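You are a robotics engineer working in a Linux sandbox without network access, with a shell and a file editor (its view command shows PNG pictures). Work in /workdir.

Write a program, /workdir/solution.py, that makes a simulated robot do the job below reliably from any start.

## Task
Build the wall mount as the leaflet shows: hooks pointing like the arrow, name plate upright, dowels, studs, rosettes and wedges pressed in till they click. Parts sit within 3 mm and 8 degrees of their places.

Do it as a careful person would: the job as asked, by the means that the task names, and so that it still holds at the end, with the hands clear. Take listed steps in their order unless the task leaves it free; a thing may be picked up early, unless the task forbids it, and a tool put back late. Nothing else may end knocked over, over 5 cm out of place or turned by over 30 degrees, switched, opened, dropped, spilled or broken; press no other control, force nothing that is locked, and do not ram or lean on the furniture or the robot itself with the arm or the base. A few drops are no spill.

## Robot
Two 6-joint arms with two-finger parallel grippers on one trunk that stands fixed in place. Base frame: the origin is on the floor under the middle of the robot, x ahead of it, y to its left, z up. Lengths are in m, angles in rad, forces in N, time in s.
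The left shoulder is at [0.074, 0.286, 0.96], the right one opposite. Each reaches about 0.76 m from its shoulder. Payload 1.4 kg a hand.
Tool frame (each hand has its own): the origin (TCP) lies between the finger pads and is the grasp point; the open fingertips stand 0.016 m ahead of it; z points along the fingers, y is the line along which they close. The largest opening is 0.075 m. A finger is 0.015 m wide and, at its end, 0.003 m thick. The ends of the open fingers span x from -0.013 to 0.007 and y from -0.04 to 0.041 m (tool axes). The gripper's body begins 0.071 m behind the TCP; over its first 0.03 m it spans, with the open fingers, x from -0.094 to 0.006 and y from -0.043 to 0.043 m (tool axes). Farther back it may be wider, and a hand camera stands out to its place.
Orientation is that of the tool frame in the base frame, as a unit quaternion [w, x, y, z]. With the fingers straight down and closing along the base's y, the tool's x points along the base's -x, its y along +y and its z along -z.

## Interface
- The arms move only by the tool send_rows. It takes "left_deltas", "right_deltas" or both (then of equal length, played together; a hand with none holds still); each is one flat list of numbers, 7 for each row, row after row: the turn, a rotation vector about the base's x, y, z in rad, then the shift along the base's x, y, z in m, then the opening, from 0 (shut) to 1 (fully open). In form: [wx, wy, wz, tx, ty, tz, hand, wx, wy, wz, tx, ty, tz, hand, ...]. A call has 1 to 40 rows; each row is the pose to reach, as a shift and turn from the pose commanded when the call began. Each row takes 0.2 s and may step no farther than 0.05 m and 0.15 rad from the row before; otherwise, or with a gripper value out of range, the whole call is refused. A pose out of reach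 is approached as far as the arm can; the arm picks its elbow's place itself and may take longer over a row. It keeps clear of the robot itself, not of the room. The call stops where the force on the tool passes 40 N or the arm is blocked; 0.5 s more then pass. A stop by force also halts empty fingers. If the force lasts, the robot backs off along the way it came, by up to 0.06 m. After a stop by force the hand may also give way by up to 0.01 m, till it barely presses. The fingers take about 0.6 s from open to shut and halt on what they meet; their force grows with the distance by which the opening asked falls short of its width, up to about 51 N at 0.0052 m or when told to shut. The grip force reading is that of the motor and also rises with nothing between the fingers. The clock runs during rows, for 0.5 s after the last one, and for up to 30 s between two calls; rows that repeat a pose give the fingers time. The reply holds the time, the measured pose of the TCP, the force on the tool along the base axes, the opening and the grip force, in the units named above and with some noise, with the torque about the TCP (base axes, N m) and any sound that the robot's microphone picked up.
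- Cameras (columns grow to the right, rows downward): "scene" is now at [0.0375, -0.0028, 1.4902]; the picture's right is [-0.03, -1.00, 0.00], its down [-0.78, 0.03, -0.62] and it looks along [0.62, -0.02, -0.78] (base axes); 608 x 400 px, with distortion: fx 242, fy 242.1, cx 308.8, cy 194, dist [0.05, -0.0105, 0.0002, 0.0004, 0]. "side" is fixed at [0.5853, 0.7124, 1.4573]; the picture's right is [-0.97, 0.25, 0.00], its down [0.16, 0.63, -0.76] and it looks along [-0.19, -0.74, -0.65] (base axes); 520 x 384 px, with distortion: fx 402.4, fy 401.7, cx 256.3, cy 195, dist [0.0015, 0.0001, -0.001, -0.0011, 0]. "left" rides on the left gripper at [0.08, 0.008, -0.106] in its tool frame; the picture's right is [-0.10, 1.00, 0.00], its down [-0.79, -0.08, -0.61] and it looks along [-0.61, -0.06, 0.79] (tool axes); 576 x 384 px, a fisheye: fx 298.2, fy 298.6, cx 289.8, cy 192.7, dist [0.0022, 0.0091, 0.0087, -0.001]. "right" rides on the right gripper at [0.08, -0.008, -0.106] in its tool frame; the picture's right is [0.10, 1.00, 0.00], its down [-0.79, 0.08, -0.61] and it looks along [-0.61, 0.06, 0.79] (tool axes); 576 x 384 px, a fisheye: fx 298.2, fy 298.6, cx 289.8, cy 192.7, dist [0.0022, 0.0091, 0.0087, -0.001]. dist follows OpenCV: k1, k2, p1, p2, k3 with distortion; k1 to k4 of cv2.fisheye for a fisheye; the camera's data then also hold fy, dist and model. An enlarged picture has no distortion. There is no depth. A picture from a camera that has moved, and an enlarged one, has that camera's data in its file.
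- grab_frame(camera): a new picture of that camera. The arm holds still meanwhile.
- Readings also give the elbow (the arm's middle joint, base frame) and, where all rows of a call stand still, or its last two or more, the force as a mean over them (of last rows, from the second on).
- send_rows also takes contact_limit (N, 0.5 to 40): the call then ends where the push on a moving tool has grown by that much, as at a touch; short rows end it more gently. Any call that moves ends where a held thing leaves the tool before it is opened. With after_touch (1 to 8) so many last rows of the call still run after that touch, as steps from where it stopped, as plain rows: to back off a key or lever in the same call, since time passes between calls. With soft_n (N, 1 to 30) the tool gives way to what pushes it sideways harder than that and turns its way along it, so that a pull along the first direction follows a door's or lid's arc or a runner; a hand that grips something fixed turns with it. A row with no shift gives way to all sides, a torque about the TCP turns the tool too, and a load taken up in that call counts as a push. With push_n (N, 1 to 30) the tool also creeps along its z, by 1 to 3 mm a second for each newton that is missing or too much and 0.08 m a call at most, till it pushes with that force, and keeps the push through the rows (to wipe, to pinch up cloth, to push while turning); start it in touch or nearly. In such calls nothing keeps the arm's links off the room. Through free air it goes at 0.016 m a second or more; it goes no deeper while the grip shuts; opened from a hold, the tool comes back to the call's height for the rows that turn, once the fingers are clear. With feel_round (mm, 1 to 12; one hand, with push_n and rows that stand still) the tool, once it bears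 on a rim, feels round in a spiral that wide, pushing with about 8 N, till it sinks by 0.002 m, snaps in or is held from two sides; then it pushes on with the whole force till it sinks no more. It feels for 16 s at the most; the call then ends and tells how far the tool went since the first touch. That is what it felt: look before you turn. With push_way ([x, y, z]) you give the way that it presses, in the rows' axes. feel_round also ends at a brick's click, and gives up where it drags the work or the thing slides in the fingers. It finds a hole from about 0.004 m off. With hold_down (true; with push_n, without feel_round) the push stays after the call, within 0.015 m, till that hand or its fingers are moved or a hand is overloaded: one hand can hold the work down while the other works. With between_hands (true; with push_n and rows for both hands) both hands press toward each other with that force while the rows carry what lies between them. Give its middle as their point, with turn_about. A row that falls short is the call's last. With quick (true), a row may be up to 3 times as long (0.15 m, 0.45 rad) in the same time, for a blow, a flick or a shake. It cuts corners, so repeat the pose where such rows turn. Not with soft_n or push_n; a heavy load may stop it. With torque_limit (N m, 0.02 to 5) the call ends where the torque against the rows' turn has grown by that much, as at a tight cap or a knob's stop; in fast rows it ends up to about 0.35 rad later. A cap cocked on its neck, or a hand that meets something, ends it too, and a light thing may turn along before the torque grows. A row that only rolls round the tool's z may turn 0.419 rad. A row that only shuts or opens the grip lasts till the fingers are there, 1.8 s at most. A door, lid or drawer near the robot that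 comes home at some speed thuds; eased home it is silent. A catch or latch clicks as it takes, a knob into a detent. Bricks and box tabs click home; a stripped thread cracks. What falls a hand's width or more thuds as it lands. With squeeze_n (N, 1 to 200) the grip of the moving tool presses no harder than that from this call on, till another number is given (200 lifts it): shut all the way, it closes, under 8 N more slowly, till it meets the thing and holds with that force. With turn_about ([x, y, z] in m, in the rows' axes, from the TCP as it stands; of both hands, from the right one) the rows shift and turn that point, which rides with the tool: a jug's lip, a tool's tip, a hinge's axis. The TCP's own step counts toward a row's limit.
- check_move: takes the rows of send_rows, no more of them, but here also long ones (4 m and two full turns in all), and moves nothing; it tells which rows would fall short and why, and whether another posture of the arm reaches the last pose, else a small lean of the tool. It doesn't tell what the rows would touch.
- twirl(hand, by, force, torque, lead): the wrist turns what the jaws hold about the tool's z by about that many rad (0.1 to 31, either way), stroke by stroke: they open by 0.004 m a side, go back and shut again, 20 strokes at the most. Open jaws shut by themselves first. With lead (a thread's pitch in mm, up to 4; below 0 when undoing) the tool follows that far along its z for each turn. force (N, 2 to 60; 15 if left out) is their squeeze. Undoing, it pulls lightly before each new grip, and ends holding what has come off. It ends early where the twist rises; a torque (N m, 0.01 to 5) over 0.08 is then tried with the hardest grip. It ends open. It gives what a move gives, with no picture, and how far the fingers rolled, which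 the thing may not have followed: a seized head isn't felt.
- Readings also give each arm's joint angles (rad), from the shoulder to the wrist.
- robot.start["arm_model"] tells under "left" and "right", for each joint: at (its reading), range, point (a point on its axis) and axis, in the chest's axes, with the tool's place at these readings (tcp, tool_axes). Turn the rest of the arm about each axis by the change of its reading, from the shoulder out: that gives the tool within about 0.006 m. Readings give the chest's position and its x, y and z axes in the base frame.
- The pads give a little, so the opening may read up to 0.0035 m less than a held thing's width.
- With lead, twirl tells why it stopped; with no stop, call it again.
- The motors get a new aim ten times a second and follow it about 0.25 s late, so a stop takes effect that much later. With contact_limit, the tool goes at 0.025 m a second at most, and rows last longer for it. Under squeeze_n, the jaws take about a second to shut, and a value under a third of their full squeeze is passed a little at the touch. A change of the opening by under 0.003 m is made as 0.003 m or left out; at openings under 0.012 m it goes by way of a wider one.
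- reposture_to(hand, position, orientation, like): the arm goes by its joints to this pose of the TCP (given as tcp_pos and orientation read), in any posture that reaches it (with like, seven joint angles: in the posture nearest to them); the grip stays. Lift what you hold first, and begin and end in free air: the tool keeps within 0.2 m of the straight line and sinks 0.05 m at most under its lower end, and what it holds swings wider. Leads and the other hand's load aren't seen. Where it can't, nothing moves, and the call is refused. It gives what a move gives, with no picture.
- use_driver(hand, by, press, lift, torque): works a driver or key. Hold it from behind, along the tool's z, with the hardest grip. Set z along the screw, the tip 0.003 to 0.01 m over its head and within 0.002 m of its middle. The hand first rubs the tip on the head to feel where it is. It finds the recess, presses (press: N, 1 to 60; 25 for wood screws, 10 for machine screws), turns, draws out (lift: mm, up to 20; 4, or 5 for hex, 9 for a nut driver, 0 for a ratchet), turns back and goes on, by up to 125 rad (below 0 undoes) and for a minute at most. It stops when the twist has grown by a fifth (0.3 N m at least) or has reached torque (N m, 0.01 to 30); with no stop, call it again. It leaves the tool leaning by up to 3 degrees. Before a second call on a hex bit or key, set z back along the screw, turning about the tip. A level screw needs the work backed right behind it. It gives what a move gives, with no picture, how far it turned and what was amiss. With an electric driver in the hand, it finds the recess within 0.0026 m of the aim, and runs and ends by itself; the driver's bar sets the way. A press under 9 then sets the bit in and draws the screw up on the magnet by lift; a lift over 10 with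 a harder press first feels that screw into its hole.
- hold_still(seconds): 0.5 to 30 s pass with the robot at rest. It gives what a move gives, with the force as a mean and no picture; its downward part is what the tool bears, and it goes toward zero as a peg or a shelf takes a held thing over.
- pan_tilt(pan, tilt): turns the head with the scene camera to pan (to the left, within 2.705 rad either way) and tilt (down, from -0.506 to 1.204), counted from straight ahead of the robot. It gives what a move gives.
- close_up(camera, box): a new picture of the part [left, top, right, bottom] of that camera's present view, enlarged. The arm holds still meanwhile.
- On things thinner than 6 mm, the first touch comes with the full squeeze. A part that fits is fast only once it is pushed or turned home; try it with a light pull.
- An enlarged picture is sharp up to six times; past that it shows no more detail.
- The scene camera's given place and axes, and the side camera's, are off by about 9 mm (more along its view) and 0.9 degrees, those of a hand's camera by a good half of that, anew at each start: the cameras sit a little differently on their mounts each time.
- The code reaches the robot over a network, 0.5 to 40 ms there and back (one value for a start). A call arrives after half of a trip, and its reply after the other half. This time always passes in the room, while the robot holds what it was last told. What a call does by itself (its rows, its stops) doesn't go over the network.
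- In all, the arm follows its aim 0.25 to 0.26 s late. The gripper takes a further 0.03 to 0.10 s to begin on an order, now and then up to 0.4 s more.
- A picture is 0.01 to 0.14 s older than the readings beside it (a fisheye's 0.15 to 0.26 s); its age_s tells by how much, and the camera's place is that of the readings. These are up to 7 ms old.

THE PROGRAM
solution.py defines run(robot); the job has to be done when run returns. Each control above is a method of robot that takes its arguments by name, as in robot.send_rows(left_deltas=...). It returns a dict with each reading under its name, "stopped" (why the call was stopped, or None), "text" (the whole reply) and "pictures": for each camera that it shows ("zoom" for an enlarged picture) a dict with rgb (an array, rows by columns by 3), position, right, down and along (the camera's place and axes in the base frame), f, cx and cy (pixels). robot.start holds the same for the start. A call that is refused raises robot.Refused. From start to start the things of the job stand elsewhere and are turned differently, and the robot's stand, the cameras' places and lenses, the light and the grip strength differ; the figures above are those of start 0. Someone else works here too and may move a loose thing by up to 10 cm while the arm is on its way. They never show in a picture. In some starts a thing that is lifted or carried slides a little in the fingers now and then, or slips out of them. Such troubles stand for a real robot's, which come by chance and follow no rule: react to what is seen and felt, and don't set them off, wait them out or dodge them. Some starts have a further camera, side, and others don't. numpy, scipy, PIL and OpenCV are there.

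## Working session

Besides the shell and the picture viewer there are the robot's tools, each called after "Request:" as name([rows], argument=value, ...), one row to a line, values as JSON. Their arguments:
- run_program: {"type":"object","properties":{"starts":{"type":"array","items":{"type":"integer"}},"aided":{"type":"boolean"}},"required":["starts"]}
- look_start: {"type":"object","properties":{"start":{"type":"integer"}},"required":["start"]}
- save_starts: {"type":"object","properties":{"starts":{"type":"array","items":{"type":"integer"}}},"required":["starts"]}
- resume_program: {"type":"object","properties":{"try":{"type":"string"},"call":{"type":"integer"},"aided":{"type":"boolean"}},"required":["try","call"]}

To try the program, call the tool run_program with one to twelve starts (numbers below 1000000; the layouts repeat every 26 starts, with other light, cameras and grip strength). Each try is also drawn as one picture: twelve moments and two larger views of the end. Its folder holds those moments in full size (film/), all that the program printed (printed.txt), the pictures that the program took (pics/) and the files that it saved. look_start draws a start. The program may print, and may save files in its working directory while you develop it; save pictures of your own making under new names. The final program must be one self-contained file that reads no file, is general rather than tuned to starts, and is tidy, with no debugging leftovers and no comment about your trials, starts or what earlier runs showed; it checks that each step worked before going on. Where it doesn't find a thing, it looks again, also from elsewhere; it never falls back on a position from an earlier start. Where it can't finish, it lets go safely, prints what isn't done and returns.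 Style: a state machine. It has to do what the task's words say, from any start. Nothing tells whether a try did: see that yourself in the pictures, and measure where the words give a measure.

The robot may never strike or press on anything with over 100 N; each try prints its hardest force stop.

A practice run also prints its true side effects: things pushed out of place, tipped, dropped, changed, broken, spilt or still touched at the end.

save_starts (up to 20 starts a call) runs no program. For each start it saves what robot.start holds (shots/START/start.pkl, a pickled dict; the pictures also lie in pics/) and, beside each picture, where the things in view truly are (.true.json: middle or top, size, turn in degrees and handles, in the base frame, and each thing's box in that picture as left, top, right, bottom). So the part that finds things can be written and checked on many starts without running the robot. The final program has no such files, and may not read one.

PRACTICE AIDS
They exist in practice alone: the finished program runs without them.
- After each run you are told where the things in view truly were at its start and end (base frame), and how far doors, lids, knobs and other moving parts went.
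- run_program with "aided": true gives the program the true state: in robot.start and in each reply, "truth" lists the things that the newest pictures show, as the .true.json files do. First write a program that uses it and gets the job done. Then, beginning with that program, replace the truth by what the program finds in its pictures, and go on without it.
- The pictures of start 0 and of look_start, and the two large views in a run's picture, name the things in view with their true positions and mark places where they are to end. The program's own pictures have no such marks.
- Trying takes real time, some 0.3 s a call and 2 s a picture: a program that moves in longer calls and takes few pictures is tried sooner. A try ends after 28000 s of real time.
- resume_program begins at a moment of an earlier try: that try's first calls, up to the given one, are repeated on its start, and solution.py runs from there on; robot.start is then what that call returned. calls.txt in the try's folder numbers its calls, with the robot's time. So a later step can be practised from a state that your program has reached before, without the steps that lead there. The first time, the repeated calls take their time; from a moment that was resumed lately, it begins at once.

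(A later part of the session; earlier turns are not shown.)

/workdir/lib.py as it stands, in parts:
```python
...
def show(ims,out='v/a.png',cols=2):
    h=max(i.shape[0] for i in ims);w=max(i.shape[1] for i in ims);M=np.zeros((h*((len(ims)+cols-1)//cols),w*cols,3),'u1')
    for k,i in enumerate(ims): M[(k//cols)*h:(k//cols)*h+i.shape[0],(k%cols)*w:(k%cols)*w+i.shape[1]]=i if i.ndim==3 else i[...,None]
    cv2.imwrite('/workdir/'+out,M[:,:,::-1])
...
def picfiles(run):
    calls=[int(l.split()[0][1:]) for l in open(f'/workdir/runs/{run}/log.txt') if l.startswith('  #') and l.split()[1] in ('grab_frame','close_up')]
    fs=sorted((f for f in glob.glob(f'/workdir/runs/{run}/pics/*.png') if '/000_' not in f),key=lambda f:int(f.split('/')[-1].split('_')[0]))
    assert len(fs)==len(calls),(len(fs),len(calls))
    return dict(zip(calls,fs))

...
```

Request:
run_program(starts=[80,81,84,85,86,89,123])

```text
start 80: the program ran to its end; ended at 2167 s after 1310 calls; force stops 0; side effects: none; picture: runs/023_start80/film.png
truly, at the start (base frame, m): walnut batten middle [0.518, 0.293, 0.758], turned -90.0 degrees; pine hook middle [0.347, 0.14, 0.786], turned -9.0 degrees; pine hook middle [0.346, 0.398, 0.786], turned 159.0 degrees; walnut batten middle [0.518, -0.197, 0.758], turned -90.0 degrees; pine hook middle [0.533, 0.512, 0.749], turned 164.0 degrees; pine hook middle [0.622, 0.449, 0.786], turned 107.0 degrees; name plate middle [0.34, 0.307, 0.755], turned -76.0 degrees; maple dowel middle [0.367, -0.312, 0.768], turned 35.0 degrees; maple dowel middle [0.536, -0.241, 0.768], turned -66.0 degrees; maple dowel middle [0.319, -0.365, 0.746], turned 91.0 degrees; maple dowel middle [0.679, -0.205, 0.757], turned -10.0 degrees; red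 wedge middle [0.393, -0.33, 0.769], turned -90.0 degrees; red wedge middle [0.463, -0.33, 0.769], turned -90.0 degrees; red wedge middle [0.533, -0.33, 0.769], turned -90.0 degrees; red wedge middle [0.603, -0.33, 0.769], turned -90.0 degrees; brass stud middle [0.475, 0.374, 0.766], turned 107.0 degrees
truly, at the end (base frame, m): walnut batten middle [0.539, 0.123, 0.777], turned -90.0 degrees; pine hook middle [0.591, -0.027, 0.805], turned -90.0 degrees; pine hook middle [0.592, 0.123, 0.805], turned -90.0 degrees; walnut batten middle [0.539, -0.026, 0.777], turned -90.0 degrees; pine hook middle [0.51, -0.026, 0.805], turned -90.0 degrees; pine hook middle [0.51, 0.123, 0.805], turned -90.0 degrees; name plate middle [0.538, 0.049, 0.774], turned -90.0 degrees; maple dowel middle [0.618, 0.123, 0.774], turned 96.0 degrees; maple dowel middle [0.459, -0.027, 0.774], turned -171.0 degrees; maple dowel middle [0.459, 0.123, 0.774], turned -108.0 degrees; maple dowel middle [0.617, -0.027, 0.774], turned 1.0 degrees; red wedge middle [0.485, -0.027, 0.788], turned -90.0 degrees; red wedge middle [0.485, 0.123, 0.788], turned -90.0 degrees; red wedge middle [0.567, 0.123, 0.788], turned 89.0 degrees; red wedge middle [0.567, -0.027, 0.788], turned -90.0 degrees; brass stud middle [0.538, 0.017, 0.775], turned 65.0 degrees
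Done. said 27 calls 1310 3190 s

start 81: the program ran to its end; ended at 2330 s after 1488 calls; force stops 0; side effects: none; picture: runs/023_start81/film.png
truly, at the start (base frame, m): walnut batten middle [0.468, 0.143, 0.758], turned -90.0 degrees; pine hook middle [0.407, 0.31, 0.786], turned 78.0 degrees; pine hook middle [0.299, 0.278, 0.786], turned 125.0 degrees; walnut batten middle [0.468, -0.347, 0.758], turned -90.0 degrees; pine hook middle [0.537, 0.364, 0.76], turned 167.0 degrees; pine hook middle [0.482, 0.37, 0.749], turned -162.0 degrees; name plate middle [0.293, -0.333, 0.755], turned -103.0 degrees; maple dowel middle [0.304, -0.483, 0.768], turned -60.0 degrees; maple dowel middle [0.282, -0.162, 0.757], turned 88.0 degrees; maple dowel middle [0.365, -0.254, 0.768], turned -166.0 degrees; maple dowel middle [0.592, -0.353, 0.768], turned -173.0 degrees; red wedge middle [0.343, -0.48, 0.769], turned -90.0 degrees; red wedge middle [0.413, -0.48, 0.769], turned -90.0 degrees; red wedge middle [0.483, -0.48, 0.769], turned -90.0 degrees; red wedge middle [0.553, -0.48, 0.769], turned -90.0 degrees; brass stud middle [0.514, 0.19, 0.766], turned 28.0 degrees
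truly, at the end (base frame, m): walnut batten middle [0.489, -0.028, 0.777], turned -90.0 degrees; pine hook middle [0.538, -0.177, 0.805], turned -90.0 degrees; pine hook middle [0.542, -0.028, 0.805], turned -90.0 degrees; walnut batten middle [0.489, -0.178, 0.777], turned -90.0 degrees; pine hook middle [0.46, -0.028, 0.805], turned -90.0 degrees; pine hook middle [0.46, -0.178, 0.805], turned -91.0 degrees; name plate middle [0.488, -0.102, 0.774], turned -90.0 degrees; maple dowel middle [0.568, -0.177, 0.774], turned -15.0 degrees; maple dowel middle [0.567, -0.027, 0.774], turned 14.0 degrees; maple dowel middle [0.41, -0.177, 0.774], turned 89.0 degrees; maple dowel middle [0.409, -0.027, 0.774], turned 21.0 degrees; red wedge middle [0.435, -0.177, 0.788], turned -91.0 degrees; red wedge middle [0.435, -0.027, 0.788], turned -90.0 degrees; red wedge middle [0.517, -0.027, 0.788], turned -90.0 degrees; red wedge middle [0.554, -0.479, 0.769], turned -90.0 degrees; brass stud middle [0.488, -0.071, 0.775], turned 123.0 degrees
Not done: 1 x wedge said 35 calls 1487 3408 s

start 84: the program ran to its end; ended at 2245 s after 1289 calls; force stops 0; side effects: none; picture: runs/023_start84/film.png
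truly, at the start (base frame, m): walnut batten middle [0.418, 0.293, 0.758], turned -90.0 degrees; pine hook middle [0.49, 0.46, 0.786], turned 84.0 degrees; pine hook middle [0.517, 0.414, 0.786], turned -48.0 degrees; walnut batten middle [0.418, -0.197, 0.758], turned -90.0 degrees; pine hook middle [0.363, 0.436, 0.786], turned -145.0 degrees; pine hook middle [0.397, 0.357, 0.786], turned 152.0 degrees; name plate middle [0.261, 0.082, 0.755], turned -2.0 degrees; maple dowel middle [0.323, -0.382, 0.757], turned -29.0 degrees; maple dowel middle [0.568, -0.325, 0.757], turned -156.0 degrees; maple dowel middle [0.378, -0.291, 0.768], turned 22.0 degrees; maple dowel middle [0.588, -0.134, 0.746], turned 95.0 degrees; red wedge middle [0.293, -0.33, 0.769], turned -90.0 degrees; red wedge middle [0.363, -0.33, 0.769], turned -90.0 degrees; red wedge middle [0.433, -0.33, 0.769], turned -90.0 degrees; red wedge middle [0.503, -0.33, 0.769], turned -90.0 degrees; brass stud middle [0.231, -0.049, 0.755], turned 66.0 degrees
truly, at the end (base frame, m): walnut batten middle [0.438, 0.123, 0.777], turned -90.0 degrees; pine hook middle [0.409, 0.123, 0.805], turned -90.0 degrees; pine hook middle [0.489, 0.122, 0.805], turned -90.0 degrees; walnut batten middle [0.438, -0.028, 0.777], turned -90.0 degrees; pine hook middle [0.488, -0.028, 0.805], turned -90.0 degrees; pine hook middle [0.409, -0.028, 0.805], turned -90.0 degrees; name plate middle [0.438, 0.047, 0.774], turned -90.0 degrees; maple dowel middle [0.359, 0.123, 0.774], turned 38.0 degrees; maple dowel middle [0.517, -0.027, 0.774], turned -127.0 degrees; maple dowel middle [0.517, 0.123, 0.774], turned 36.0 degrees; maple dowel middle [0.359, -0.027, 0.774], turned 65.0 degrees; red wedge middle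 [0.463, -0.172, 0.755], turned 35.0 degrees; red wedge middle [0.384, 0.123, 0.788], turned -90.0 degrees; red wedge middle [0.454, -0.237, 0.755], turned -96.0 degrees; red wedge middle [0.384, -0.027, 0.788], turned -90.0 degrees; brass stud middle [0.438, 0.017, 0.775], turned 34.0 degrees
Not done: 1 x rosette, 2 x wedge said 49 calls 1288 3214 s

start 85: the program ran to its end; ended at 1644 s after 936 calls; force stops 0; side effects: none; picture: runs/023_start85/film.png
truly, at the start (base frame, m): walnut batten middle [0.518, 0.193, 0.758], turned -90.0 degrees; pine hook middle [0.36, 0.366, 0.786], turned 106.0 degrees; pine hook middle [0.645, 0.323, 0.786], turned -14.0 degrees; walnut batten middle [0.518, -0.297, 0.758], turned -90.0 degrees; pine hook middle [0.476, 0.282, 0.786], turned 155.0 degrees; pine hook middle [0.591, 0.311, 0.786], turned -31.0 degrees; name plate middle [0.38, -0.08, 0.755], turned 127.0 degrees; maple dowel middle [0.352, -0.26, 0.768], turned -99.0 degrees; maple dowel middle [0.352, -0.307, 0.768], turned 8.0 degrees; maple dowel middle [0.414, -0.49, 0.746], turned -5.0 degrees; maple dowel middle [0.63, -0.276, 0.768], turned 0.0 degrees; red wedge middle [0.393, -0.43, 0.769], turned -90.0 degrees; red wedge middle [0.463, -0.43, 0.769], turned -90.0 degrees; red wedge middle [0.533, -0.43, 0.769], turned -90.0 degrees; red wedge middle [0.603, -0.43, 0.769], turned -90.0 degrees; brass stud middle [0.395, 0.182, 0.766], turned -126.0 degrees
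truly, at the end (base frame, m): walnut batten middle [0.597, 0.19, 0.758], turned -90.0 degrees; pine hook middle [0.36, 0.366, 0.786], turned 106.0 degrees; pine hook middle [0.645, 0.323, 0.786], turned -14.0 degrees; walnut batten middle [0.518, -0.297, 0.758], turned -90.0 degrees; pine hook middle [0.476, 0.282, 0.786], turned 155.0 degrees; pine hook middle [0.591, 0.311, 0.786], turned -31.0 degrees; name plate middle [0.538, -0.052, 0.774], turned -90.0 degrees; maple dowel middle [0.459, 0.023, 0.774], turned -121.0 degrees; maple dowel middle [0.617, -0.127, 0.774], turned -8.0 degrees; maple dowel middle [0.617, 0.023, 0.774], turned -102.0 degrees; maple dowel middle [0.796, -0.248, 0.746], turned -173.0 degrees; red wedge middle [0.393, -0.43, 0.769], turned -90.0 degrees; red wedge middle [0.463, -0.43, 0.769], turned -90.0 degrees; red wedge middle [0.533, -0.43, 0.769], turned -90.0 degrees; red wedge middle [0.603, -0.43, 0.769], turned -90.0 degrees; brass stud middle [0.538, -0.021, 0.775], turned -66.0 degrees
Not done: 1 x dowel, 2 x batten, 4 x hook, 4 x wedge said 47 calls 936 2239 s

start 86: the program ran to its end; ended at 1813 s after 1161 calls; force stops 0; side effects: none; picture: runs/023_start86/film.png
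truly, at the start (base frame, m): walnut batten middle [0.568, 0.343, 0.758], turned -90.0 degrees; pine hook middle [0.66, 0.486, 0.786], turned 25.0 degrees; pine hook middle [0.443, 0.311, 0.786], turned 3.0 degrees; walnut batten middle [0.568, -0.147, 0.758], turned -90.0 degrees; pine hook middle [0.547, 0.457, 0.786], turned 1.0 degrees; pine hook middle [0.399, 0.479, 0.786], turned -94.0 degrees; name plate middle [0.421, 0.13, 0.755], turned -176.0 degrees; maple dowel middle [0.457, -0.239, 0.768], turned 160.0 degrees; maple dowel middle [0.434, -0.315, 0.768], turned -129.0 degrees; maple dowel middle [0.683, -0.301, 0.768], turned 71.0 degrees; maple dowel middle [0.692, -0.147, 0.768], turned 174.0 degrees; red wedge middle [0.443, -0.28, 0.769], turned -90.0 degrees; red wedge middle [0.513, -0.28, 0.769], turned -90.0 degrees; red wedge middle [0.583, -0.28, 0.769], turned -90.0 degrees; red wedge middle [0.653, -0.28, 0.769], turned -90.0 degrees; brass stud middle [0.402, -0.012, 0.766], turned -6.0 degrees
truly, at the end (base frame, m): walnut batten middle [0.59, 0.172, 0.777], turned -90.0 degrees; pine hook middle [0.56, 0.022, 0.805], turned -90.0 degrees; pine hook middle [0.642, 0.172, 0.805], turned -91.0 degrees; walnut batten middle [0.589, 0.022, 0.777], turned -90.0 degrees; pine hook middle [0.561, 0.172, 0.805], turned -90.0 degrees; pine hook middle [0.642, 0.022, 0.805], turned -90.0 degrees; name plate middle [0.589, 0.097, 0.774], turned -90.0 degrees; maple dowel middle [0.668, 0.172, 0.774], turned -142.0 degrees; maple dowel middle [0.668, 0.022, 0.774], turned -115.0 degrees; maple dowel middle [0.51, 0.173, 0.774], turned 69.0 degrees; maple dowel middle [0.51, 0.023, 0.774], turned 160.0 degrees; red wedge middle [0.536,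 0.023, 0.788], turned -90.0 degrees; red wedge middle [0.536, 0.173, 0.788], turned 90.0 degrees; red wedge middle [0.618, 0.172, 0.788], turned -91.0 degrees; red wedge middle [0.618, 0.022, 0.788], turned -89.0 degrees; brass stud middle [0.589, 0.128, 0.775], turned -67.0 degrees
Done. said 16 calls 1161 2991 s

start 89: the program ran to its end; ended at 1823 s after 1181 calls; force stops 0; side effects: none; picture: runs/023_start89/film.png
truly, at the start (base frame, m): walnut batten middle [0.518, 0.193, 0.758], turned -90.0 degrees; pine hook middle [0.415, 0.14, 0.786], turned -178.0 degrees; pine hook middle [0.509, 0.286, 0.786], turned 5.0 degrees; walnut batten middle [0.518, -0.297, 0.758], turned -90.0 degrees; pine hook middle [0.603, 0.328, 0.786], turned -70.0 degrees; pine hook middle [0.377, 0.243, 0.786], turned -22.0 degrees; name plate middle [0.36, -0.104, 0.755], turned -154.0 degrees; maple dowel middle [0.34, -0.387, 0.768], turned -166.0 degrees; maple dowel middle [0.378, -0.283, 0.768], turned -44.0 degrees; maple dowel middle [0.634, -0.413, 0.768], turned -27.0 degrees; maple dowel middle [0.642, -0.329, 0.768], turned 5.0 degrees; red wedge middle [0.393, -0.43, 0.769], turned -90.0 degrees; red wedge middle [0.463, -0.43, 0.769], turned -90.0 degrees; red wedge middle [0.533, -0.43, 0.769], turned -90.0 degrees; red wedge middle [0.603, -0.43, 0.769], turned -90.0 degrees; brass stud middle [0.388, 0.183, 0.766], turned 153.0 degrees
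truly, at the end (base frame, m): walnut batten middle [0.539, 0.024, 0.777], turned -90.0 degrees; pine hook middle [0.591, 0.023, 0.805], turned -90.0 degrees; pine hook middle [0.51, 0.024, 0.805], turned -90.0 degrees; walnut batten middle [0.538, -0.127, 0.777], turned -90.0 degrees; pine hook middle [0.509, -0.127, 0.805], turned -90.0 degrees; pine hook middle [0.591, -0.126, 0.805], turned -90.0 degrees; name plate middle [0.538, -0.052, 0.774], turned -90.0 degrees; maple dowel middle [0.617, -0.127, 0.775], turned 120.0 degrees; maple dowel middle [0.617, 0.023, 0.774], turned -88.0 degrees; maple dowel middle [0.459, -0.126, 0.774], turned -55.0 degrees; maple dowel middle [0.459, 0.024, 0.774], turned -11.0 degrees; red wedge middle [0.485, 0.024, 0.788], turned -90.0 degrees; red wedge middle [0.485, -0.126, 0.788], turned -90.0 degrees; red wedge middle [0.567, -0.127, 0.788], turned -89.0 degrees; red wedge middle [0.567, 0.023, 0.788], turned 90.0 degrees; brass stud middle [0.538, -0.021, 0.775], turned 49.0 degrees
Done. said 25 calls 1181 2718 s

start 123: the program ran to its end; ended at 954 s after 593 calls; force stops 0; side effects: none; picture: runs/023_start123/film.png
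truly, at the start (base frame, m): walnut batten middle [0.518, 0.243, 0.758], turned -90.0 degrees; pine hook middle [0.417, 0.416, 0.786], turned -94.0 degrees; pine hook middle [0.383, 0.203, 0.786], turned 19.0 degrees; walnut batten middle [0.518, -0.247, 0.758], turned -90.0 degrees; pine hook middle [0.606, 0.382, 0.786], turned -145.0 degrees; pine hook middle [0.39, 0.263, 0.786], turned 69.0 degrees; name plate middle [0.342, -0.014, 0.755], turned -96.0 degrees; maple dowel middle [0.402, -0.105, 0.768], turned 152.0 degrees; maple dowel middle [0.483, -0.344, 0.768], turned 104.0 degrees; maple dowel middle [0.385, -0.21, 0.768], turned 70.0 degrees; maple dowel middle [0.68, -0.302, 0.757], turned 133.0 degrees; red wedge middle [0.393, -0.38, 0.769], turned -90.0 degrees; red wedge middle [0.463, -0.38, 0.769], turned -90.0 degrees; red wedge middle [0.533, -0.38, 0.769], turned -90.0 degrees; red wedge middle [0.603, -0.38, 0.769], turned -90.0 degrees; brass stud middle [0.42, 0.129, 0.766], turned -100.0 degrees
truly, at the end (base frame, m): walnut batten middle [0.538, 0.072, 0.777], turned -90.0 degrees; pine hook middle [0.417, 0.416, 0.786], turned -94.0 degrees; pine hook middle [0.383, 0.204, 0.786], turned 19.0 degrees; walnut batten middle [0.431, -0.231, 0.758], turned -90.0 degrees; pine hook middle [0.606, 0.382, 0.786], turned -145.0 degrees; pine hook middle [0.39, 0.263, 0.786], turned 69.0 degrees; name plate middle [0.538, -0.001, 0.774], turned -91.0 degrees; maple dowel middle [0.617, 0.073, 0.774], turned 106.0 degrees; maple dowel middle [0.506, -0.097, 0.776], turned -180.0 degrees; maple dowel middle [0.458, -0.077, 0.774], turned 54.0 degrees; maple dowel middle [0.616, -0.077, 0.774], turned 129.0 degrees; red wedge middle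 [0.393, -0.38, 0.769], turned -90.0 degrees; red wedge middle [0.463, -0.38, 0.769], turned -90.0 degrees; red wedge middle [0.533, -0.38, 0.769], turned -90.0 degrees; red wedge middle [0.603, -0.38, 0.769], turned -90.0 degrees; brass stud middle [0.538, 0.029, 0.775], turned 81.0 degrees
Not done: 1 x dowel, 1 x batten, 4 x hook, 4 x wedge said 28 calls 593 1405 s
```

```bash
cd /workdir && cat tr; for s in 123 85; do echo "=== $s"; grep -n "SAY\|INJECT\|CRASH\|^shove\|GIVE UP\|^found" runs/023_start$s/log.txt | sed -n '20,$p' | cut -c1-170; done
```

```text
#!/bin/bash
# tr RUN: troubles of all starts of a run
for d in /workdir/runs/${1}_start*; do echo "--- ${d##*/}"; W=${W:-170} /workdir/lg ${d##*/} '/^==/{s=$2" "$3} /^SAY|GIVE|CRASH|BLOCKED|release at|INJECT/{print NR,s,$0}'; done
=== 123
389:SAY carry: the right hand did not get through: stopped in row 17 (right hand): the held thing left the tool; the commanded pose is now the measured one
393:SAY The dowel has left the fingers.
405:found dowel 1.009 [-25.1 -95.2  25. ] [0. 1. 0.] 89.854
416:SAY The dowel is not where it was taken to be.
443:found dowel 0.825 [-25.1 -95.2  25. ] [-0.  1.  0.] 89.932
454:SAY The dowel is not where it was taken to be.
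481:found dowel 0.851 [-28.3 -96.   29.6] [-0.21 -0.92  0.32] -106.534
492:SAY The dowel is not where it was taken to be.
519:found dowel 0.704 [-31.2 -90.8  33.9] [-0.44  0.63  0.64] 127.726
530:SAY The dowel is not where it was taken to be.
557:found dowel 0.647 [-28.3 -95.9  29.6] [-0.21 -0.92  0.32] -106.59
568:SAY The dowel is not where it was taken to be.
595:found dowel 0.739 [-28.  -94.7  29.2] [-0.2   0.94  0.29] 102.547
606:SAY The dowel is not where it was taken to be.
633:found dowel 0.615 [-25.1 -95.3  25. ] [0.01 1.   0.  ] 89.534
644:SAY The dowel is not where it was taken to be.
671:found dowel 0.51 [-30.9 -91.6  33.5] [-0.42  0.67  0.61] 127.925
682:SAY The dowel is not where it was taken to be.
709:found dowel 0.74 [-30.5 -94.2  32.8] [-0.38 -0.74  0.55] -119.226
720:SAY The dowel is not where it was taken to be.
748:found dowel 0.435 [-28.3 -96.   29.6] [-0.21 -0.92  0.32] -107.828
759:SAY The dowel is not where it was taken to be.
787:found dowel 0.414 [-25.1 -95.3  25. ] [0. 1. 0.] 89.778
798:SAY The dowel is not where it was taken to be.
825:found dowel 0.555 [-27.9 -94.7  29.2] [-0.2   0.94  0.28] 102.605
836:SAY The dowel is not where it was taken to be.
865:GIVE UP dowel
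939:found dowel 0.783 [-58.1  57.3  50. ] [ 0. -0.  1.] 0.018
950:SAY The dowel is not where it was taken to be.
975:found dowel 0.689 [-84.7  55.3  39.1] [ 1.    0.02 -0.  ] -156.597
996:SAY The dowel is not where it was taken to be.
1045:INJECT at row 7 of 15
1049:SAY carry: the right hand did not get through: the held thing left the tool
1053:SAY The batten has left the fingers.
1066:found batten 1.251 [  -4.8 -211.1    7.3] [-0. -0.  1.] 1.31
1067:found dowel 0.702 [ -85.5 -196.1   25.1] [0.91 0.14 0.39] 7.435
1090:SAY No hand can take the batten as it lies.
1091:shove right +21/28 [  65.142 -181.303   23.84 ] [-59.128 -24.492   0.   ] 0 from [  -4.606 -211.048    7.331]
1123:found batten 1.357 [ -18.4 -227.9    7.4] [-0.   -0.01  1.  ] 173.513
1124:found dowel 0.818 [ -67.3 -201.5   31.6] [-0.19  0.24  0.95] 144.805
1144:SAY The dowel is not where it was taken to be.
1159:found dowel 0.693 [ -94.7 -233.5   20.7] [ 0.99 -0.12 -0.01] 176.83
1188:INJECT at row 12 of 16
1192:SAY carry: the right hand did not get through: the held thing left the tool
1196:SAY The batten has left the fingers.
1210:found batten 0.944 [ -1.8 -96.3  38. ] [ 0.12 -0.04  0.99] -13.495
1211:found dowel 0.65 [  26.1 -110.1   45.8] [0.21 0.98 0.02] 77.524
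1231:SAY The dowel is not where it was taken to be.
1256:found dowel 0.825 [  26.5 -103.    47.3] [-0.67 -0.16  0.73] -161.615
1267:SAY The dowel is not where it was taken to be.
1282:found dowel 0.678 [  72.3 -143.    34.2] [-0.74 -0.01  0.67] -177.516
1286:SAY No hand can take the batten as it lies.
1287:shove right +20/-75 [  89.652 -136.449   66.654] [-17.554   7.271   0.   ] 0 from [ -1.665 -95.594  38.461]
1393:SAY push: the batten stops short
1399:INJECT at row 12 of 18
1403:SAY carry: the right hand did not get through: the held thing left the tool
1407:SAY The batten has left the fingers.
1420:found batten 1.43 [-106.9 -228.7    7.2] [-0. -0.  1.] -0.137
1421:found dowel 0.717 [-186.1 -211.5   25. ] [0.93 0.11 0.35] 7.384
1442:GIVE UP batten
1817:SAY Not done: 1 x dowel, 1 x batten, 4 x hook, 4 x wedge
=== 85
159:INJECT at row 5 of 13
163:SAY carry: the right hand did not get through: the held thing left the tool
167:SAY The dowel has left the fingers.
208:INJECT at row 16 of 19
212:SAY carry: the right hand did not get through: the held thing left the tool
216:SAY The dowel has left the fingers.
228:found dowel 0.753 [146.6 -52.7  -5. ] [ 0.97  0.24 -0.  ] -167.207
353:INJECT at row 8 of 19
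357:SAY carry: the right hand did not get through: the held thing left the tool
361:SAY The dowel has left the fingers.
373:found dowel 1.212 [ 101.2 -171.5   17. ] [-0. -0.  1.] 0.065
387:SAY No hand can take the dowel as it lies.
388:shove right +20/-90 [ 110.304 -166.911   41.834] [-59.128 -24.492   0.   ] 0 from [ 101.553 -170.901   16.997]
418:found dowel 0.806 [ 206.  -289.3   -5. ] [ 0.32  0.95 -0.  ] -108.323
439:SAY The dowel is not where it was taken to be.
455:found dowel 0.947 [-124. -438.   -5.] [0.1 1.  0. ] 83.897
810:SAY No hand can take the dowel as it lies.
811:shove right +45/-100 [ 213.225 -297.28     6.946] [-65.595  27.171   0.   ] 0 from [ 204.135 -289.311   -4.773]
841:found dowel 1.007 [ 154.3 -271.5   -5. ] [ 0.31  0.95 -0.  ] -108.6
883:INJECT at row 10 of 21
887:SAY carry: the right hand did not get through: the held thing left the tool
891:SAY The dowel has left the fingers.
904:found dowel 0.448 [ 257.1 -196.9   -5. ] [-0.09  1.   -0.  ] -85.391
917:SAY No hand can take the dowel as it lies.
950:SAY No hand can take the dowel as it lies.
961:found dowel 0.272 [-111.4  227.2   31.6] [-0.28 -0.23  0.93] -148.855
972:SAY The dowel is not where it was taken to be.
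988:found dowel 0.591 [-94.6 258.8  20.8] [ 1.    0.   -0.05] -179.308
1007:SAY The dowel is not where it was taken to be.
1052:found dowel 0.444 [-97.8 229.5  22.1] [ 0.99 -0.04  0.14] -1.031
1063:SAY The dowel is not where it was taken to be.
1091:GIVE UP dowel
1115:INJECT at row 8 of 15
1119:SAY carry: the left hand did not get through: the held thing left the tool
1123:SAY The batten has left the fingers.
1136:found batten 1.483 [  1.6 181.9  26.2] [-0.  0.  1.] 0.024
1137:found dowel 0.777 [-39.2 162.6  50.5] [-0.35 -0.15  0.92] -161.262
1157:SAY The dowel is not where it was taken to be.
1182:found dowel 0.766 [ 31.2 164.5  39.9] [ 1.   -0.03  0.09] -0.782
1196:SAY No hand can take the batten as it lies.
1197:shove left +11/44 [ 30.751 212.468  41.93 ] [-45.255 -45.255   0.   ] 0 from [  1.899 181.679  26.062]
1234:found batten 1.384 [-19.  140.7  26.2] [-0.    0.01  1.  ] -6.24
1235:found dowel 0.822 [-80.3 127.7  50.6] [-0.29 -0.14  0.95] -164.926
1255:SAY The dowel is not where it was taken to be.
1270:found dowel 0.552 [-61.2 132.5  38.9] [ 0.99 -0.11 -0.03] 173.33
1299:INJECT at row 5 of 12
1303:SAY carry: the left hand did not get through: the held thing left the tool
1307:SAY The batten has left the fingers.
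1323:SAY No hand can take the batten as it lies.
1324:shove left +11/59 [ 34.314 165.338  42.095] [-59.128 -24.492   0.   ] 0 from [-18.769 140.547  26.003]
1355:found batten 1.46 [-36.6 120.3  26.3] [0.   0.01 1.  ] 166.288
1356:found dowel 0.667 [23.4 87.4 51.1] [-0.32 -0.16  0.93] -169.76
1376:SAY The dowel is not where it was taken to be.
1402:found dowel 0.641 [17.9 89.5 47.9] [ 0.74 -0.31  0.6 ] -24.995
1413:SAY The dowel is not where it was taken to be.
1439:found dowel 0.648 [27.8 89.  39.9] [-0.98  0.22  0.03] 166.414
1485:INJECT at row 10 of 16
1489:SAY carry: the right hand did not get through: the held thing left the tool
1493:SAY The batten has left the fingers.
1507:found batten 1.263 [ -0.3 -14.4  26.1] [-0.  0.  1.] 175.053
1508:found dowel 0.846 [-89.7  -3.2  39.8] [0.05 1.   0.05] 86.155
1531:SAY No hand can take the batten as it lies.
1532:shove right +11/-74 [ 30.404 -48.395  41.849] [-45.255  45.255   0.   ] 0 from [ -0.16  -14.408  25.794]
1564:found batten 1.246 [-15.1  20.1  26.2] [-0. -0.  1.] -1.239
1565:found dowel 0.793 [43.9  5.6 50.5] [0. 0. 1.] 0.028
1585:SAY The dowel is not where it was taken to be.
1602:found dowel 0.469 [14.2 14.  37.4] [-0.35 -0.23  0.91] -145.25
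1613:SAY The dowel is not where it was taken to be.
1629:found dowel 0.596 [-42.    4.6  51.5] [-0. -0.  1.] 0.026
1631:GIVE UP batten
1667:INJECT at row 7 of 21
1671:SAY carry: the left hand did not get through: the held thing left the tool
1675:SAY The batten has left the fingers.
1687:found dowel 0.587 [-58.4   4.8  51.8] [-0.45  0.05  0.89] 173.817
1728:INJECT at row 6 of 21
1732:SAY carry: the left hand did not get through: the held thing left the tool
1736:SAY The batten has left the fingers.
1750:SAY No hand can take the dowel as it lies.
1751:shove right +5/-60 [-41.042  14.911  74.997] [-36.031 -14.925   0.   ] 0 from [-58.178   8.975  49.761]
1855:found dowel 0.769 [ 79.1 220.8  31.6] [-0.28 -0.22  0.93] -156.258
1866:SAY The dowel is not where it was taken to be.
1892:found dowel 0.726 [ -4.4 220.8  31. ] [-0.33 -0.22  0.92] -149.015
1903:SAY The dowel is not where it was taken to be.
1919:found dowel 0.489 [ 19.  229.9  20.1] [ 1. -0. -0.] 160.587
1943:SAY The plate is not where it was taken to be.
1962:found plate 0.574 [-158.1  -28.     4.5] [ 0. -0.  1.] -142.865
1990:INJECT at row 34 of 38
1994:SAY carry: the right hand did not get through: the held thing left the tool
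1998:SAY The plate has left the fingers.
2012:found plate 1.519 [-4.7 -0.8 23.6] [-0.01  0.    1.  ] -1.52
2027:SAY No hand can take the plate as it lies.
2028:shove right +25/-0 [18.242 -0.918 39.028] [-64.   0.   0.] 0 from [-4.348 -0.918 23.944]
2091:INJECT at row 8 of 11
2095:SAY carry: the right hand did not get through: the held thing left the tool
2099:SAY The plate has left the fingers.
2113:found plate 1.626 [-0.1 -1.4 23.5] [-0.  0.  1.] -0.107
2348:INJECT at row 18 of 21
2352:SAY carry: the left hand did not get through: the held thing left the tool
2356:SAY The stud has left the fingers.
2369:found stud 1.159 [ 0.9 30.9 24. ] [ 0.02 -0.    1.  ] 0.001
2440:SAY No hand can take the rosette as it lies.
2441:shove left +0/30 [-206.149   94.117   34.102] [ 45.255 -45.255   0.   ] 0 from [-192.215   78.817   13.052]
2482:found rosette 1.586 [-164.    30.3   13.1] [-0. -0.  1.] -0.341
2681:SAY Not done: 1 x dowel, 2 x batten, 4 x hook, 4 x wedge
```

```bash
cd /workdir && sed -n 405,460p runs/023_start123/log.txt | grep -v "lag" | cut -c1-170; ls runs/023_start123/dbg | sed -n 20,50p | tr '\n' ' '; cat exp/dbg.py exp/pics.py
```

```text
found dowel 1.009 [-25.1 -95.2  25. ] [0. 1. 0.] 89.854
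== PLAN None 360 s, cpu 38, 451 MB
== EXAMINE dowel 360 s, cpu 38, 451 MB
examine right +0/-75 [ -21.221 -109.731  100.006]
  #165 t244 right 23  at [ -22.1 -109.6  100.7] F [-1.3, 0.0, -0.3] gap 74.9/0
== CHECK dowel 364 s, cpu 38, 451 MB
  #166 grab_frame right
look right False 547 0.83 [-0.0 0.8 0.8 | -0.0 0.4 0.2]
  #167 close_up right
refit dowel [1.7 0.2 -0.1 | 0.0 0.0 -0.1] 0.369 at [ -23.4 -112.    24.9]
SAY The dowel is not where it was taken to be.
confirm plate [-195.964  -11.907    4.563] None False
confirm stud [-117.895  131.051   15.002] None False
confirm batten [ -20.152 -244.902    7.358] None False
confirm hook [-154.787  205.542   35.024] None False
confirm batten [-20.126 245.079   7.331] None False
confirm hook [-148.499  264.857   35.016] None False
confirm rosette [-197.058 -300.104   13.055] None False
confirm wedge [ -74.848 -378.239   18.   ] None False
confirm wedge [  -4.838 -378.2     18.   ] None False
confirm wedge [-144.94  -378.208   18.   ] None False
confirm wedge [  65.342 -378.267   18.   ] None False
confirm rosette [-35.685 335.323  13.053] None False
confirm stud [-205.846 -360.21     4.001] None False
confirm hook [ 67.812 384.788  35.021] None False
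confirm hook [-121.078  418.637   35.041] None False
    dowel [0.26, 0.26, 0.19, 0.19, 0.18, 0.11, -0.11, -1.0, -0.01, -0.0]
== SURVEY dowel 369 s, cpu 40, 451 MB
  #168 t251 right 23  at [-336.6 -421.9  285.7] F [1.0, 0.2, 0.2] gap 74.9/0
  #169 close_up scene
  #170 close_up scene
  #171 close_up scene
  #172 close_up scene
  #173 grab_frame scene
tray at [0.0 0.0 0.0 | 0.0 -0.0 -0.0] 0.78
    dowel [0.83, 0.82, 0.81, 0.81, 0.81, 0.8, 0.16]
found dowel 0.825 [-25.1 -95.2  25. ] [-0.  1.  0.] 89.932
== PLAN None 382 s, cpu 43, 451 MB
== EXAMINE dowel 382 s, cpu 43, 451 MB
examine right +0/-75 [ -21.241 -109.664  100.008]
  #174 t259 right 23  at [ -22.7 -109.6  101.6] F [-2.0, -0.8, 0.0] gap 74.9/0
== CHECK dowel 386 s, cpu 43, 451 MB
  #175 grab_frame right
look right False 552 0.83 [0.1 0.7 0.7 | -0.1 0.3 0.2]
  #176 close_up right
refit dowel [3.5 0.2 -0.0 | 0.3 0.0 1.4] 0.391 at [ -21.6 -112.    25. ]
SAY The dowel is not where it was taken to be.
confirm plate [-195.964  -11.907    4.563] None False
confirm stud [-117.895  131.051   15.002] None False
confirm batten [ -20.152 -244.902    7.358] None False
confirm hook [-154.787  205.542   35.024] None False
confirm batten [-20.126 245.079   7.331] None False
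confirm hook [-148.499  264.857   35.016] None False
0124_grasp.jpg 0127_held.jpg 0130_held.jpg 0133_held.jpg 0136_held.jpg 0147_refit.jpg 0150_refit.jpg 0156_grasp.jpg 0164_stock.jpg 0167_refit.jpg 0167_stock.jpg 0173_stock.jpg 0176_refit.jpg 0176_stock.jpg 0182_stock.jpg 0185_refit.jpg 0185_stock.jpg 0191_stock.jpg 0194_refit.jpg 0194_stock.jpg 0200_stock.jpg 0203_refit.jpg 0203_stock.jpg 0209_stock.jpg 0212_refit.jpg 0212_stock.jpg 0218_stock.jpg 0221_refit.jpg 0221_stock.jpg 0227_stock.jpg 0230_refit.jpg import cv2,glob,sys,numpy as np
run,lo,hi=sys.argv[1],int(sys.argv[2]),int(sys.argv[3]); tags=sys.argv[4].split(',') if len(sys.argv)>4 else ('refit','held','grasp')
fs=[f for f in sorted(glob.glob(f'/workdir/runs/{run}/dbg/*.jpg')) if lo<=int(f.split('/')[-1][:4])<=hi and f.split('_')[-1][:-4] in tags][:12]
ims=[]
for f in fs:
    im=cv2.imread(f); im=(255*(im/255.)**0.7).astype(np.uint8); im=cv2.resize(im,(390,260),interpolation=cv2.INTER_AREA); cv2.putText(im,f.split('/')[-1][:-4],(4,16),0,.55,(0,255,255),2); ims.append(im)
cols=4 if len(ims)>6 else 3
while len(ims)%cols: ims.append(ims[0]*0)
cv2.imwrite('/workdir/v/a.png',np.vstack([np.hstack(ims[i:i+cols]) for i in range(0,len(ims),cols)]))
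import glob,cv2,numpy as np,sys
# pics.py size run:call ...
S=int(sys.argv[1]);ims=[]
for a in sys.argv[2:]:
    run,c=a.split(':');f=glob.glob(f'/workdir/runs/{run}/dbg/{int(c):04d}_*.jpg')[0]
    im=cv2.imread(f);h,w=im.shape[:2];k=S/max(h,w);im=cv2.resize(im,None,fx=k,fy=k,interpolation=cv2.INTER_AREA)
    im=(255*(im/255.)**.8).astype('u1')
    M=np.zeros((S,S,3),'u1');M[:im.shape[0],:im.shape[1]]=im
    cv2.putText(M,a,(3,14),0,.5,(0,0,255),1);ims.append(M)
n=min(len(ims),1300//S);ims+=[ims[0]*0]*(-len(ims)%n)
cv2.imwrite('/workdir/v/a.png',np.vstack([np.hstack(ims[k:k+n]) for k in range(0,len(ims),n)]))
```

```bash
cd /workdir && cat > exp/raw.py <<'E'
# raw.py SIZE run:call ... : raw pictures side by side
from lib import *
S=int(sys.argv[1]);ims=[]
for a in sys.argv[2:]:
    run,c=a.split(':');im=cv2.imread(picfiles(run)[int(c)])[:,:,::-1];k=S/max(im.shape[:2]);im=cv2.resize(im,None,fx=k,fy=k,interpolation=cv2.INTER_AREA if k<1 else cv2.INTER_CUBIC).copy()
    cv2.putText(im,a,(3,14),0,.5,(255,0,0),1);ims.append(im)
show(ims,cols=min(len(ims),1300//S))
E
./py exp/raw.py 430 023_start123:166 023_start123:167 023_start123:160; cp v/a.png v/b.png; python3 exp/pics.py 430 023_start123:167 023_start123:176 023_start123:185; python3 -c "
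import cv2,numpy as np
a,b=cv2.imread('v/b.png'),cv2.imread('v/a.png');w=min(a.shape[1],b.shape[1]);cv2.imwrite('v/a.png',np.vstack([a[:,:w],b[:330,:w]]))"
```

```text
(no output)
```

View /workdir/v/a.png

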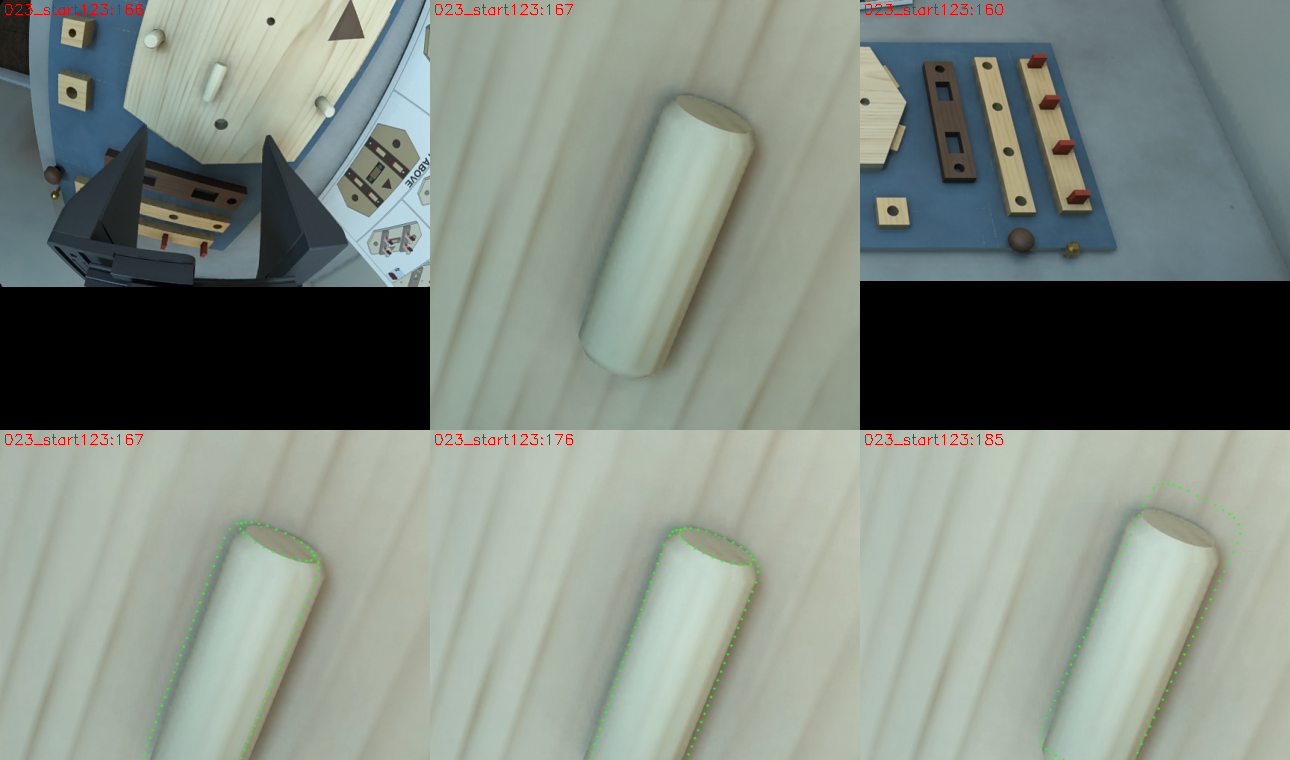

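```bash
cd /workdir && sed -n 1,230p src/30_views.py
```

```text
# ---------------------------------------------------------------- pictures

Outline = namedtuple("Outline", "points out contour bright")
LINEAR = (np.arange(256, dtype=np.float32) / 255) ** 2.2


class View:
    """A picture with its lens; self.pose is the camera's pose in whichever frame the caller works in."""

    def __init__(self, picture):
        self.rgb = picture["rgb"]
        self.size = np.array(self.rgb.shape[1::-1])
        self.focal = np.array([picture["f"], picture.get("fy", picture["f"])])
        self.middle = np.array([picture["cx"], picture["cy"]]) - 0.5
        self.fisheye = picture.get("model") == "fisheye"
        self.bend = np.asarray(picture.get("dist", np.zeros(5)), float)
        axes = np.column_stack([picture[k] for k in ("right", "down", "along")])
        self.told = pose(picture["position"], Rotation.from_matrix(axes).as_matrix())
        self.pose = self.told.copy()
        self.blurs = {}
        self.faint = 0.15
        self.shot, self.picture = CALLS[0], {k: v for k, v in picture.items() if k != "rgb"}  # dev

    @property
    def eye(self):
        return self.pose[:3, 3]

    def project(self, points, camera=None):
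        camera = self.pose if camera is None else camera
        v = (np.asarray(points) - camera[:3, 3]) @ camera[:3, :3]
        k = self.bend
        if self.fisheye:
            off = np.maximum(np.hypot(v[..., 0], v[..., 1]), 1e-12)
            angle = np.minimum(np.arctan2(off, v[..., 2]), 1.5)
            s = angle * angle
            flat = v[..., :2] * (angle * (1 + s * (k[0] + s * (k[1] + s * (k[2] + s * k[3])))) / off)[..., None]
        else:
            flat = v[..., :2] / np.maximum(v[..., 2:], 1e-4)
            if k.any():
                s = np.minimum((flat * flat).sum(-1, keepdims=True), 3)
                flat = flat * (1 + s * (k[0] + s * k[1]))
        return flat * self.focal + self.middle

    def scale_at(self, point):
        """Pixels to the metre at a point's distance."""
        ray = point - self.eye
        return self.focal[0] / (np.linalg.norm(ray) if self.fisheye else ray @ self.pose[:3, 2])

    def holds(self, pixels, border=3):
        return ((pixels > border) & (pixels < self.size - 1 - border)).all(-1)

    def light(self):
        """The picture in linear light, brightened if it is dark."""
        light = LINEAR[self.rgb]
        return light / np.float32(np.clip(np.percentile(light[::5, ::5], 97) / 0.7, 0.25, 1))

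    def blurred(self, sigma):
        if sigma not in self.blurs:
            self.blurs[sigma] = cv2.GaussianBlur(self.light, (0, 0), sigma)
        return self.blurs[sigma]


def sample(image, pixels):
    """The image at the given pixel places, interpolated."""
    flat = np.asarray(pixels, np.float32).reshape(-1, 2)
    padded = np.vstack([flat, np.zeros((-len(flat) % 256 + 256, 2), np.float32)]).reshape(-1, 256, 2)
    values = cv2.remap(image, padded, None, cv2.INTER_LINEAR, borderMode=cv2.BORDER_REPLICATE)
    return values.reshape((-1,) + image.shape[2:])[:len(flat)].reshape(np.shape(pixels)[:-1] + image.shape[2:])


def painted(view, shape, T, canvas=None, value=1):
    """A picture that holds the value wherever the shape covers the view."""
    canvas = np.zeros(view.rgb.shape[:2], np.uint8) if canvas is None else canvas
    for solid in shape.solids:
        pixels = np.clip(view.project(apply(T, solid.corners)), -5000, 5000)
        cv2.fillConvexPoly(canvas, cv2.convexHull((pixels * 8).round().astype(np.int32)), value, shift=3)
    return canvas


def mosaic(views, xs, ys, grain=0.6 * MM):
    """Joins views that share one eye into a view straight down, over these ranges of the plane z = 0."""
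    eye = views[0].eye
    x, y = np.meshgrid(np.arange(xs[1], xs[0], -grain), np.arange(ys[1], ys[0], -grain), indexing="ij")
    spots = np.stack([x, y, np.zeros_like(x)], -1)[::8, ::8]
    rgb, depth = np.zeros((len(spots) * 8 - 8, spots.shape[1] * 8 - 8, 3), np.uint8), 0
    grid = np.stack(np.meshgrid(np.arange(rgb.shape[1]), np.arange(rgb.shape[0])), -1).astype(np.float32) / 8
    for view in views:
        pixels = cv2.remap(view.project(spots).astype(np.float32), grid, None, cv2.INTER_LINEAR)
        inside = np.minimum(pixels, view.size - 1 - pixels).min(-1) * view.focal[0] ** 3
        piece = cv2.remap(view.rgb, pixels, None, cv2.INTER_CUBIC)
        shared = (np.minimum(inside, depth) > 0)[::6, ::6]
        shared &= piece[::6, ::6, 1] > 10
        gain = np.median(rgb[::6, ::6][shared] / (piece[::6, ::6][shared] + 0.5), axis=0) if shared.any() else 1
        rgb[inside > depth] = np.minimum(piece[inside > depth] * gain, 255)
        depth = np.maximum(depth, inside)
    return View({"rgb": rgb, "f": eye[2] / grain, "cx": (ys[1] - eye[1]) / grain + 0.5,
                 "cy": (xs[1] - eye[0]) / grain + 0.5, "position": eye, "right": -EY, "down": -EX, "along": -EZ})


def outline(view, shape, T, others=(), grow=0.5 * MM):
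    """The edges of a shape at pose T that the view shows past the other (shape, pose) pairs."""
    seen = shape.seen_from(apply(inverse(T), view.eye))
    points, out = apply(T, seen[:, :3]), seen[:, 3:6] @ T[:3, :3].T
    keep = view.holds(view.project(points))
    for other, place in others:
        back = inverse(place)
        keep[keep] = ~other.hides(apply(back, view.eye), apply(back, points[keep]), grow)
    return Outline(points[keep], out[keep], seen[keep, 6] > 0, seen[keep, 7])


def share_shown(view, shape, T, others):
    """The share of a shape's edges that the view shows past the others."""
    return len(outline(view, shape, T, others).points) / len(shape.seen_from(apply(inverse(T), view.eye)))


class EdgeMatch:
    """For each point of an outline, the steps in the picture that lie across it within some pixels."""

    def __init__(self, view, line, reach):
        self.view, self.line, self.reach = view, line, reach
        self.pixels = view.project(line.points)
        rays = unit(line.points - view.eye)
        along = unit(view.project(line.points + np.cross(rays, line.out) * 1e-4) - self.pixels)
        across = np.c_[-along[:, 1], along[:, 0]]
        outward = view.project(line.points + line.out * 1e-4) - self.pixels
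        self.across = across * np.where((across * outward).sum(1) < 0, -1, 1)[:, None]
        stride = max(1, round(reach / 8))
        count = int(np.ceil(reach / stride)) + 2
        offsets = np.arange(-count, count + 1) * stride
        places = (self.pixels[:, None, None] + self.across[:, None, None] * offsets[:, None, None]
                  + along[:, None, None] * np.array([-1.0, 0, 1])[:, None] * stride)
        colours = sample(view.blurred(0.6 * stride), places).mean(2)
        slope = colours[:, 2:] - colours[:, :-2]
        size = np.linalg.norm(slope, axis=2)
        before, here, after = size[:, :-2], size[:, 1:-1], size[:, 2:]
        peak = (here > before) & (here >= after)
        peak &= line.bright[:, None] * slope[:, 1:-1, :2].sum(2) <= 0
        self.places = offsets[2:-2] + stride * np.where(
            peak, 0.5 * (before - after) / np.minimum(before - 2 * here + after, -1e-6), 0)
        contrast = here / (np.linalg.norm(colours[:, 2:-2], axis=2) + 0.02)
        self.strength = np.where(peak, contrast ** 2 / (contrast ** 2 + view.faint ** 2), 0)

    def offsets(self, pixels):
        return ((pixels - self.pixels) * self.across).sum(1)

    def nearest(self, offsets, spread):
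        """The best step for each point that now lies at these offsets, and how much it counts."""
        weight = self.strength / (1 + ((self.places - offsets[:, None]) / (spread * self.reach)) ** 2) ** 2
        rows, best = np.arange(len(weight)), weight.argmax(1)
        return self.places[rows, best], weight[rows, best]


def fit_edges(matches, locate, prior, spreads, start=None):
    """Finds the parameters for which locate(match, parameters) puts the outlines on their steps.

    prior holds the parameters' standard deviations; spreads are the tolerances of the rounds, as shares of
    the reach. Returns the parameters, their information and each point's support.
    """
    x = np.zeros(len(prior)) if start is None else start.copy()
    base = [m.offsets(locate(m, x)) for m in matches]
    slopes = np.vstack([np.column_stack([(m.offsets(locate(m, x + step)) - b) / step.sum()
                                         for step in np.diag(prior * 0.01)]) for m, b in zip(matches, base)])
    reaches = np.concatenate([np.full(len(m.pixels), m.reach) for m in matches])
    for spread in spreads:
        offsets = [m.offsets(locate(m, x)) for m in matches]
        aims, weights = map(np.concatenate, zip(*[m.nearest(o, spread) for m, o in zip(matches, offsets)]))
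        trust = weights / (spread * reaches) ** 2
        information = slopes.T @ (slopes * trust[:, None])
        pull = slopes.T @ (trust * (aims - np.concatenate(offsets)))
        x = x + np.linalg.solve(information + np.diag(prior ** -2.0), pull - x / prior ** 2)
    return x, information, weights


def locate_camera(views, shape, others=(), reaches=(8, 3), shift=0.02, turn=0.1):
    """Corrects the common pose of some views by a shape that stands at the origin."""
    start = views[0].pose
    prior = np.repeat([shift, turn], 3)
    x = np.zeros(6)
    for reach in reaches:
        lines = [outline(view, shape, np.eye(4), others, 1.5 * MM) for view in views]
        if min(len(line.points) for line in lines) < 8:
            return np.zeros((6, 6)), np.zeros(1)
        matches = [EdgeMatch(view, line, reach) for view, line in zip(views, lines)]
        x, information, weights = fit_edges(
            matches, lambda m, step: m.view.project(m.line.points, nudged(start, step)), prior,
            np.geomspace(0.8, max(0.9 / reach, 0.25), 6), x)
        for view in views:
            view.pose = nudged(start, x)
    return information, weights


def fit_pose(views, shape, T, freedom, others=(), reaches=(4 * MM, 1.5 * MM), swell=1e-6):
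    """Moves a shape onto its edges in the views. The rows of freedom are the shifts and turns that it is likely to need;
    swell is how much larger or smaller it may seem all round. Returns the pose and the edges' support."""
    x, weights = np.zeros(len(freedom) + 1), np.zeros(1)
    pivot = apply(T, shape.middle)

    def locate(match, step):
        points = apply(nudged(T, step[1:] @ freedom, pivot) @ back, match.line.points)
        return match.view.project(points + match.line.out * match.line.contour[:, None] * step[0] * swell)

    for reach in reaches:
        now = nudged(T, x[1:] @ freedom, pivot)
        pixels = [max(2.0, reach * view.scale_at(pivot)) for view in views]
        lines = [outline(view, shape, now, others) for view in views]
        matches = [EdgeMatch(view, line, p) for view, line, p in zip(views, lines, pixels) if len(line.points) >= 8]
        if not matches:
            return T, np.zeros(1)
        back = inverse(now)
        x, _, weights = fit_edges(matches, locate, np.ones(len(x)), np.geomspace(0.8, 0.35, 5), x)
    return nudged(T, x[1:] @ freedom, pivot), weights


def search(score, spread, rounds=8, count=150):
    """The parameters with the best score, by drawing samples and narrowing in on the best of them."""
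    random = np.random.default_rng(0)
    mean, covariance = np.zeros(len(spread)), np.diag(spread ** 2)
    for _ in range(rounds):
        tries = random.multivariate_normal(mean, covariance, count, method="cholesky")
        scores = np.array([score(x) - 0.01 * ((x / spread) ** 2).sum() for x in tries])
        best = tries[np.argsort(-scores)[:count // 8]]
        mean, covariance = best.mean(0), 0.7 * np.cov(best.T) + 0.15 * covariance
    return mean, score(mean)
```

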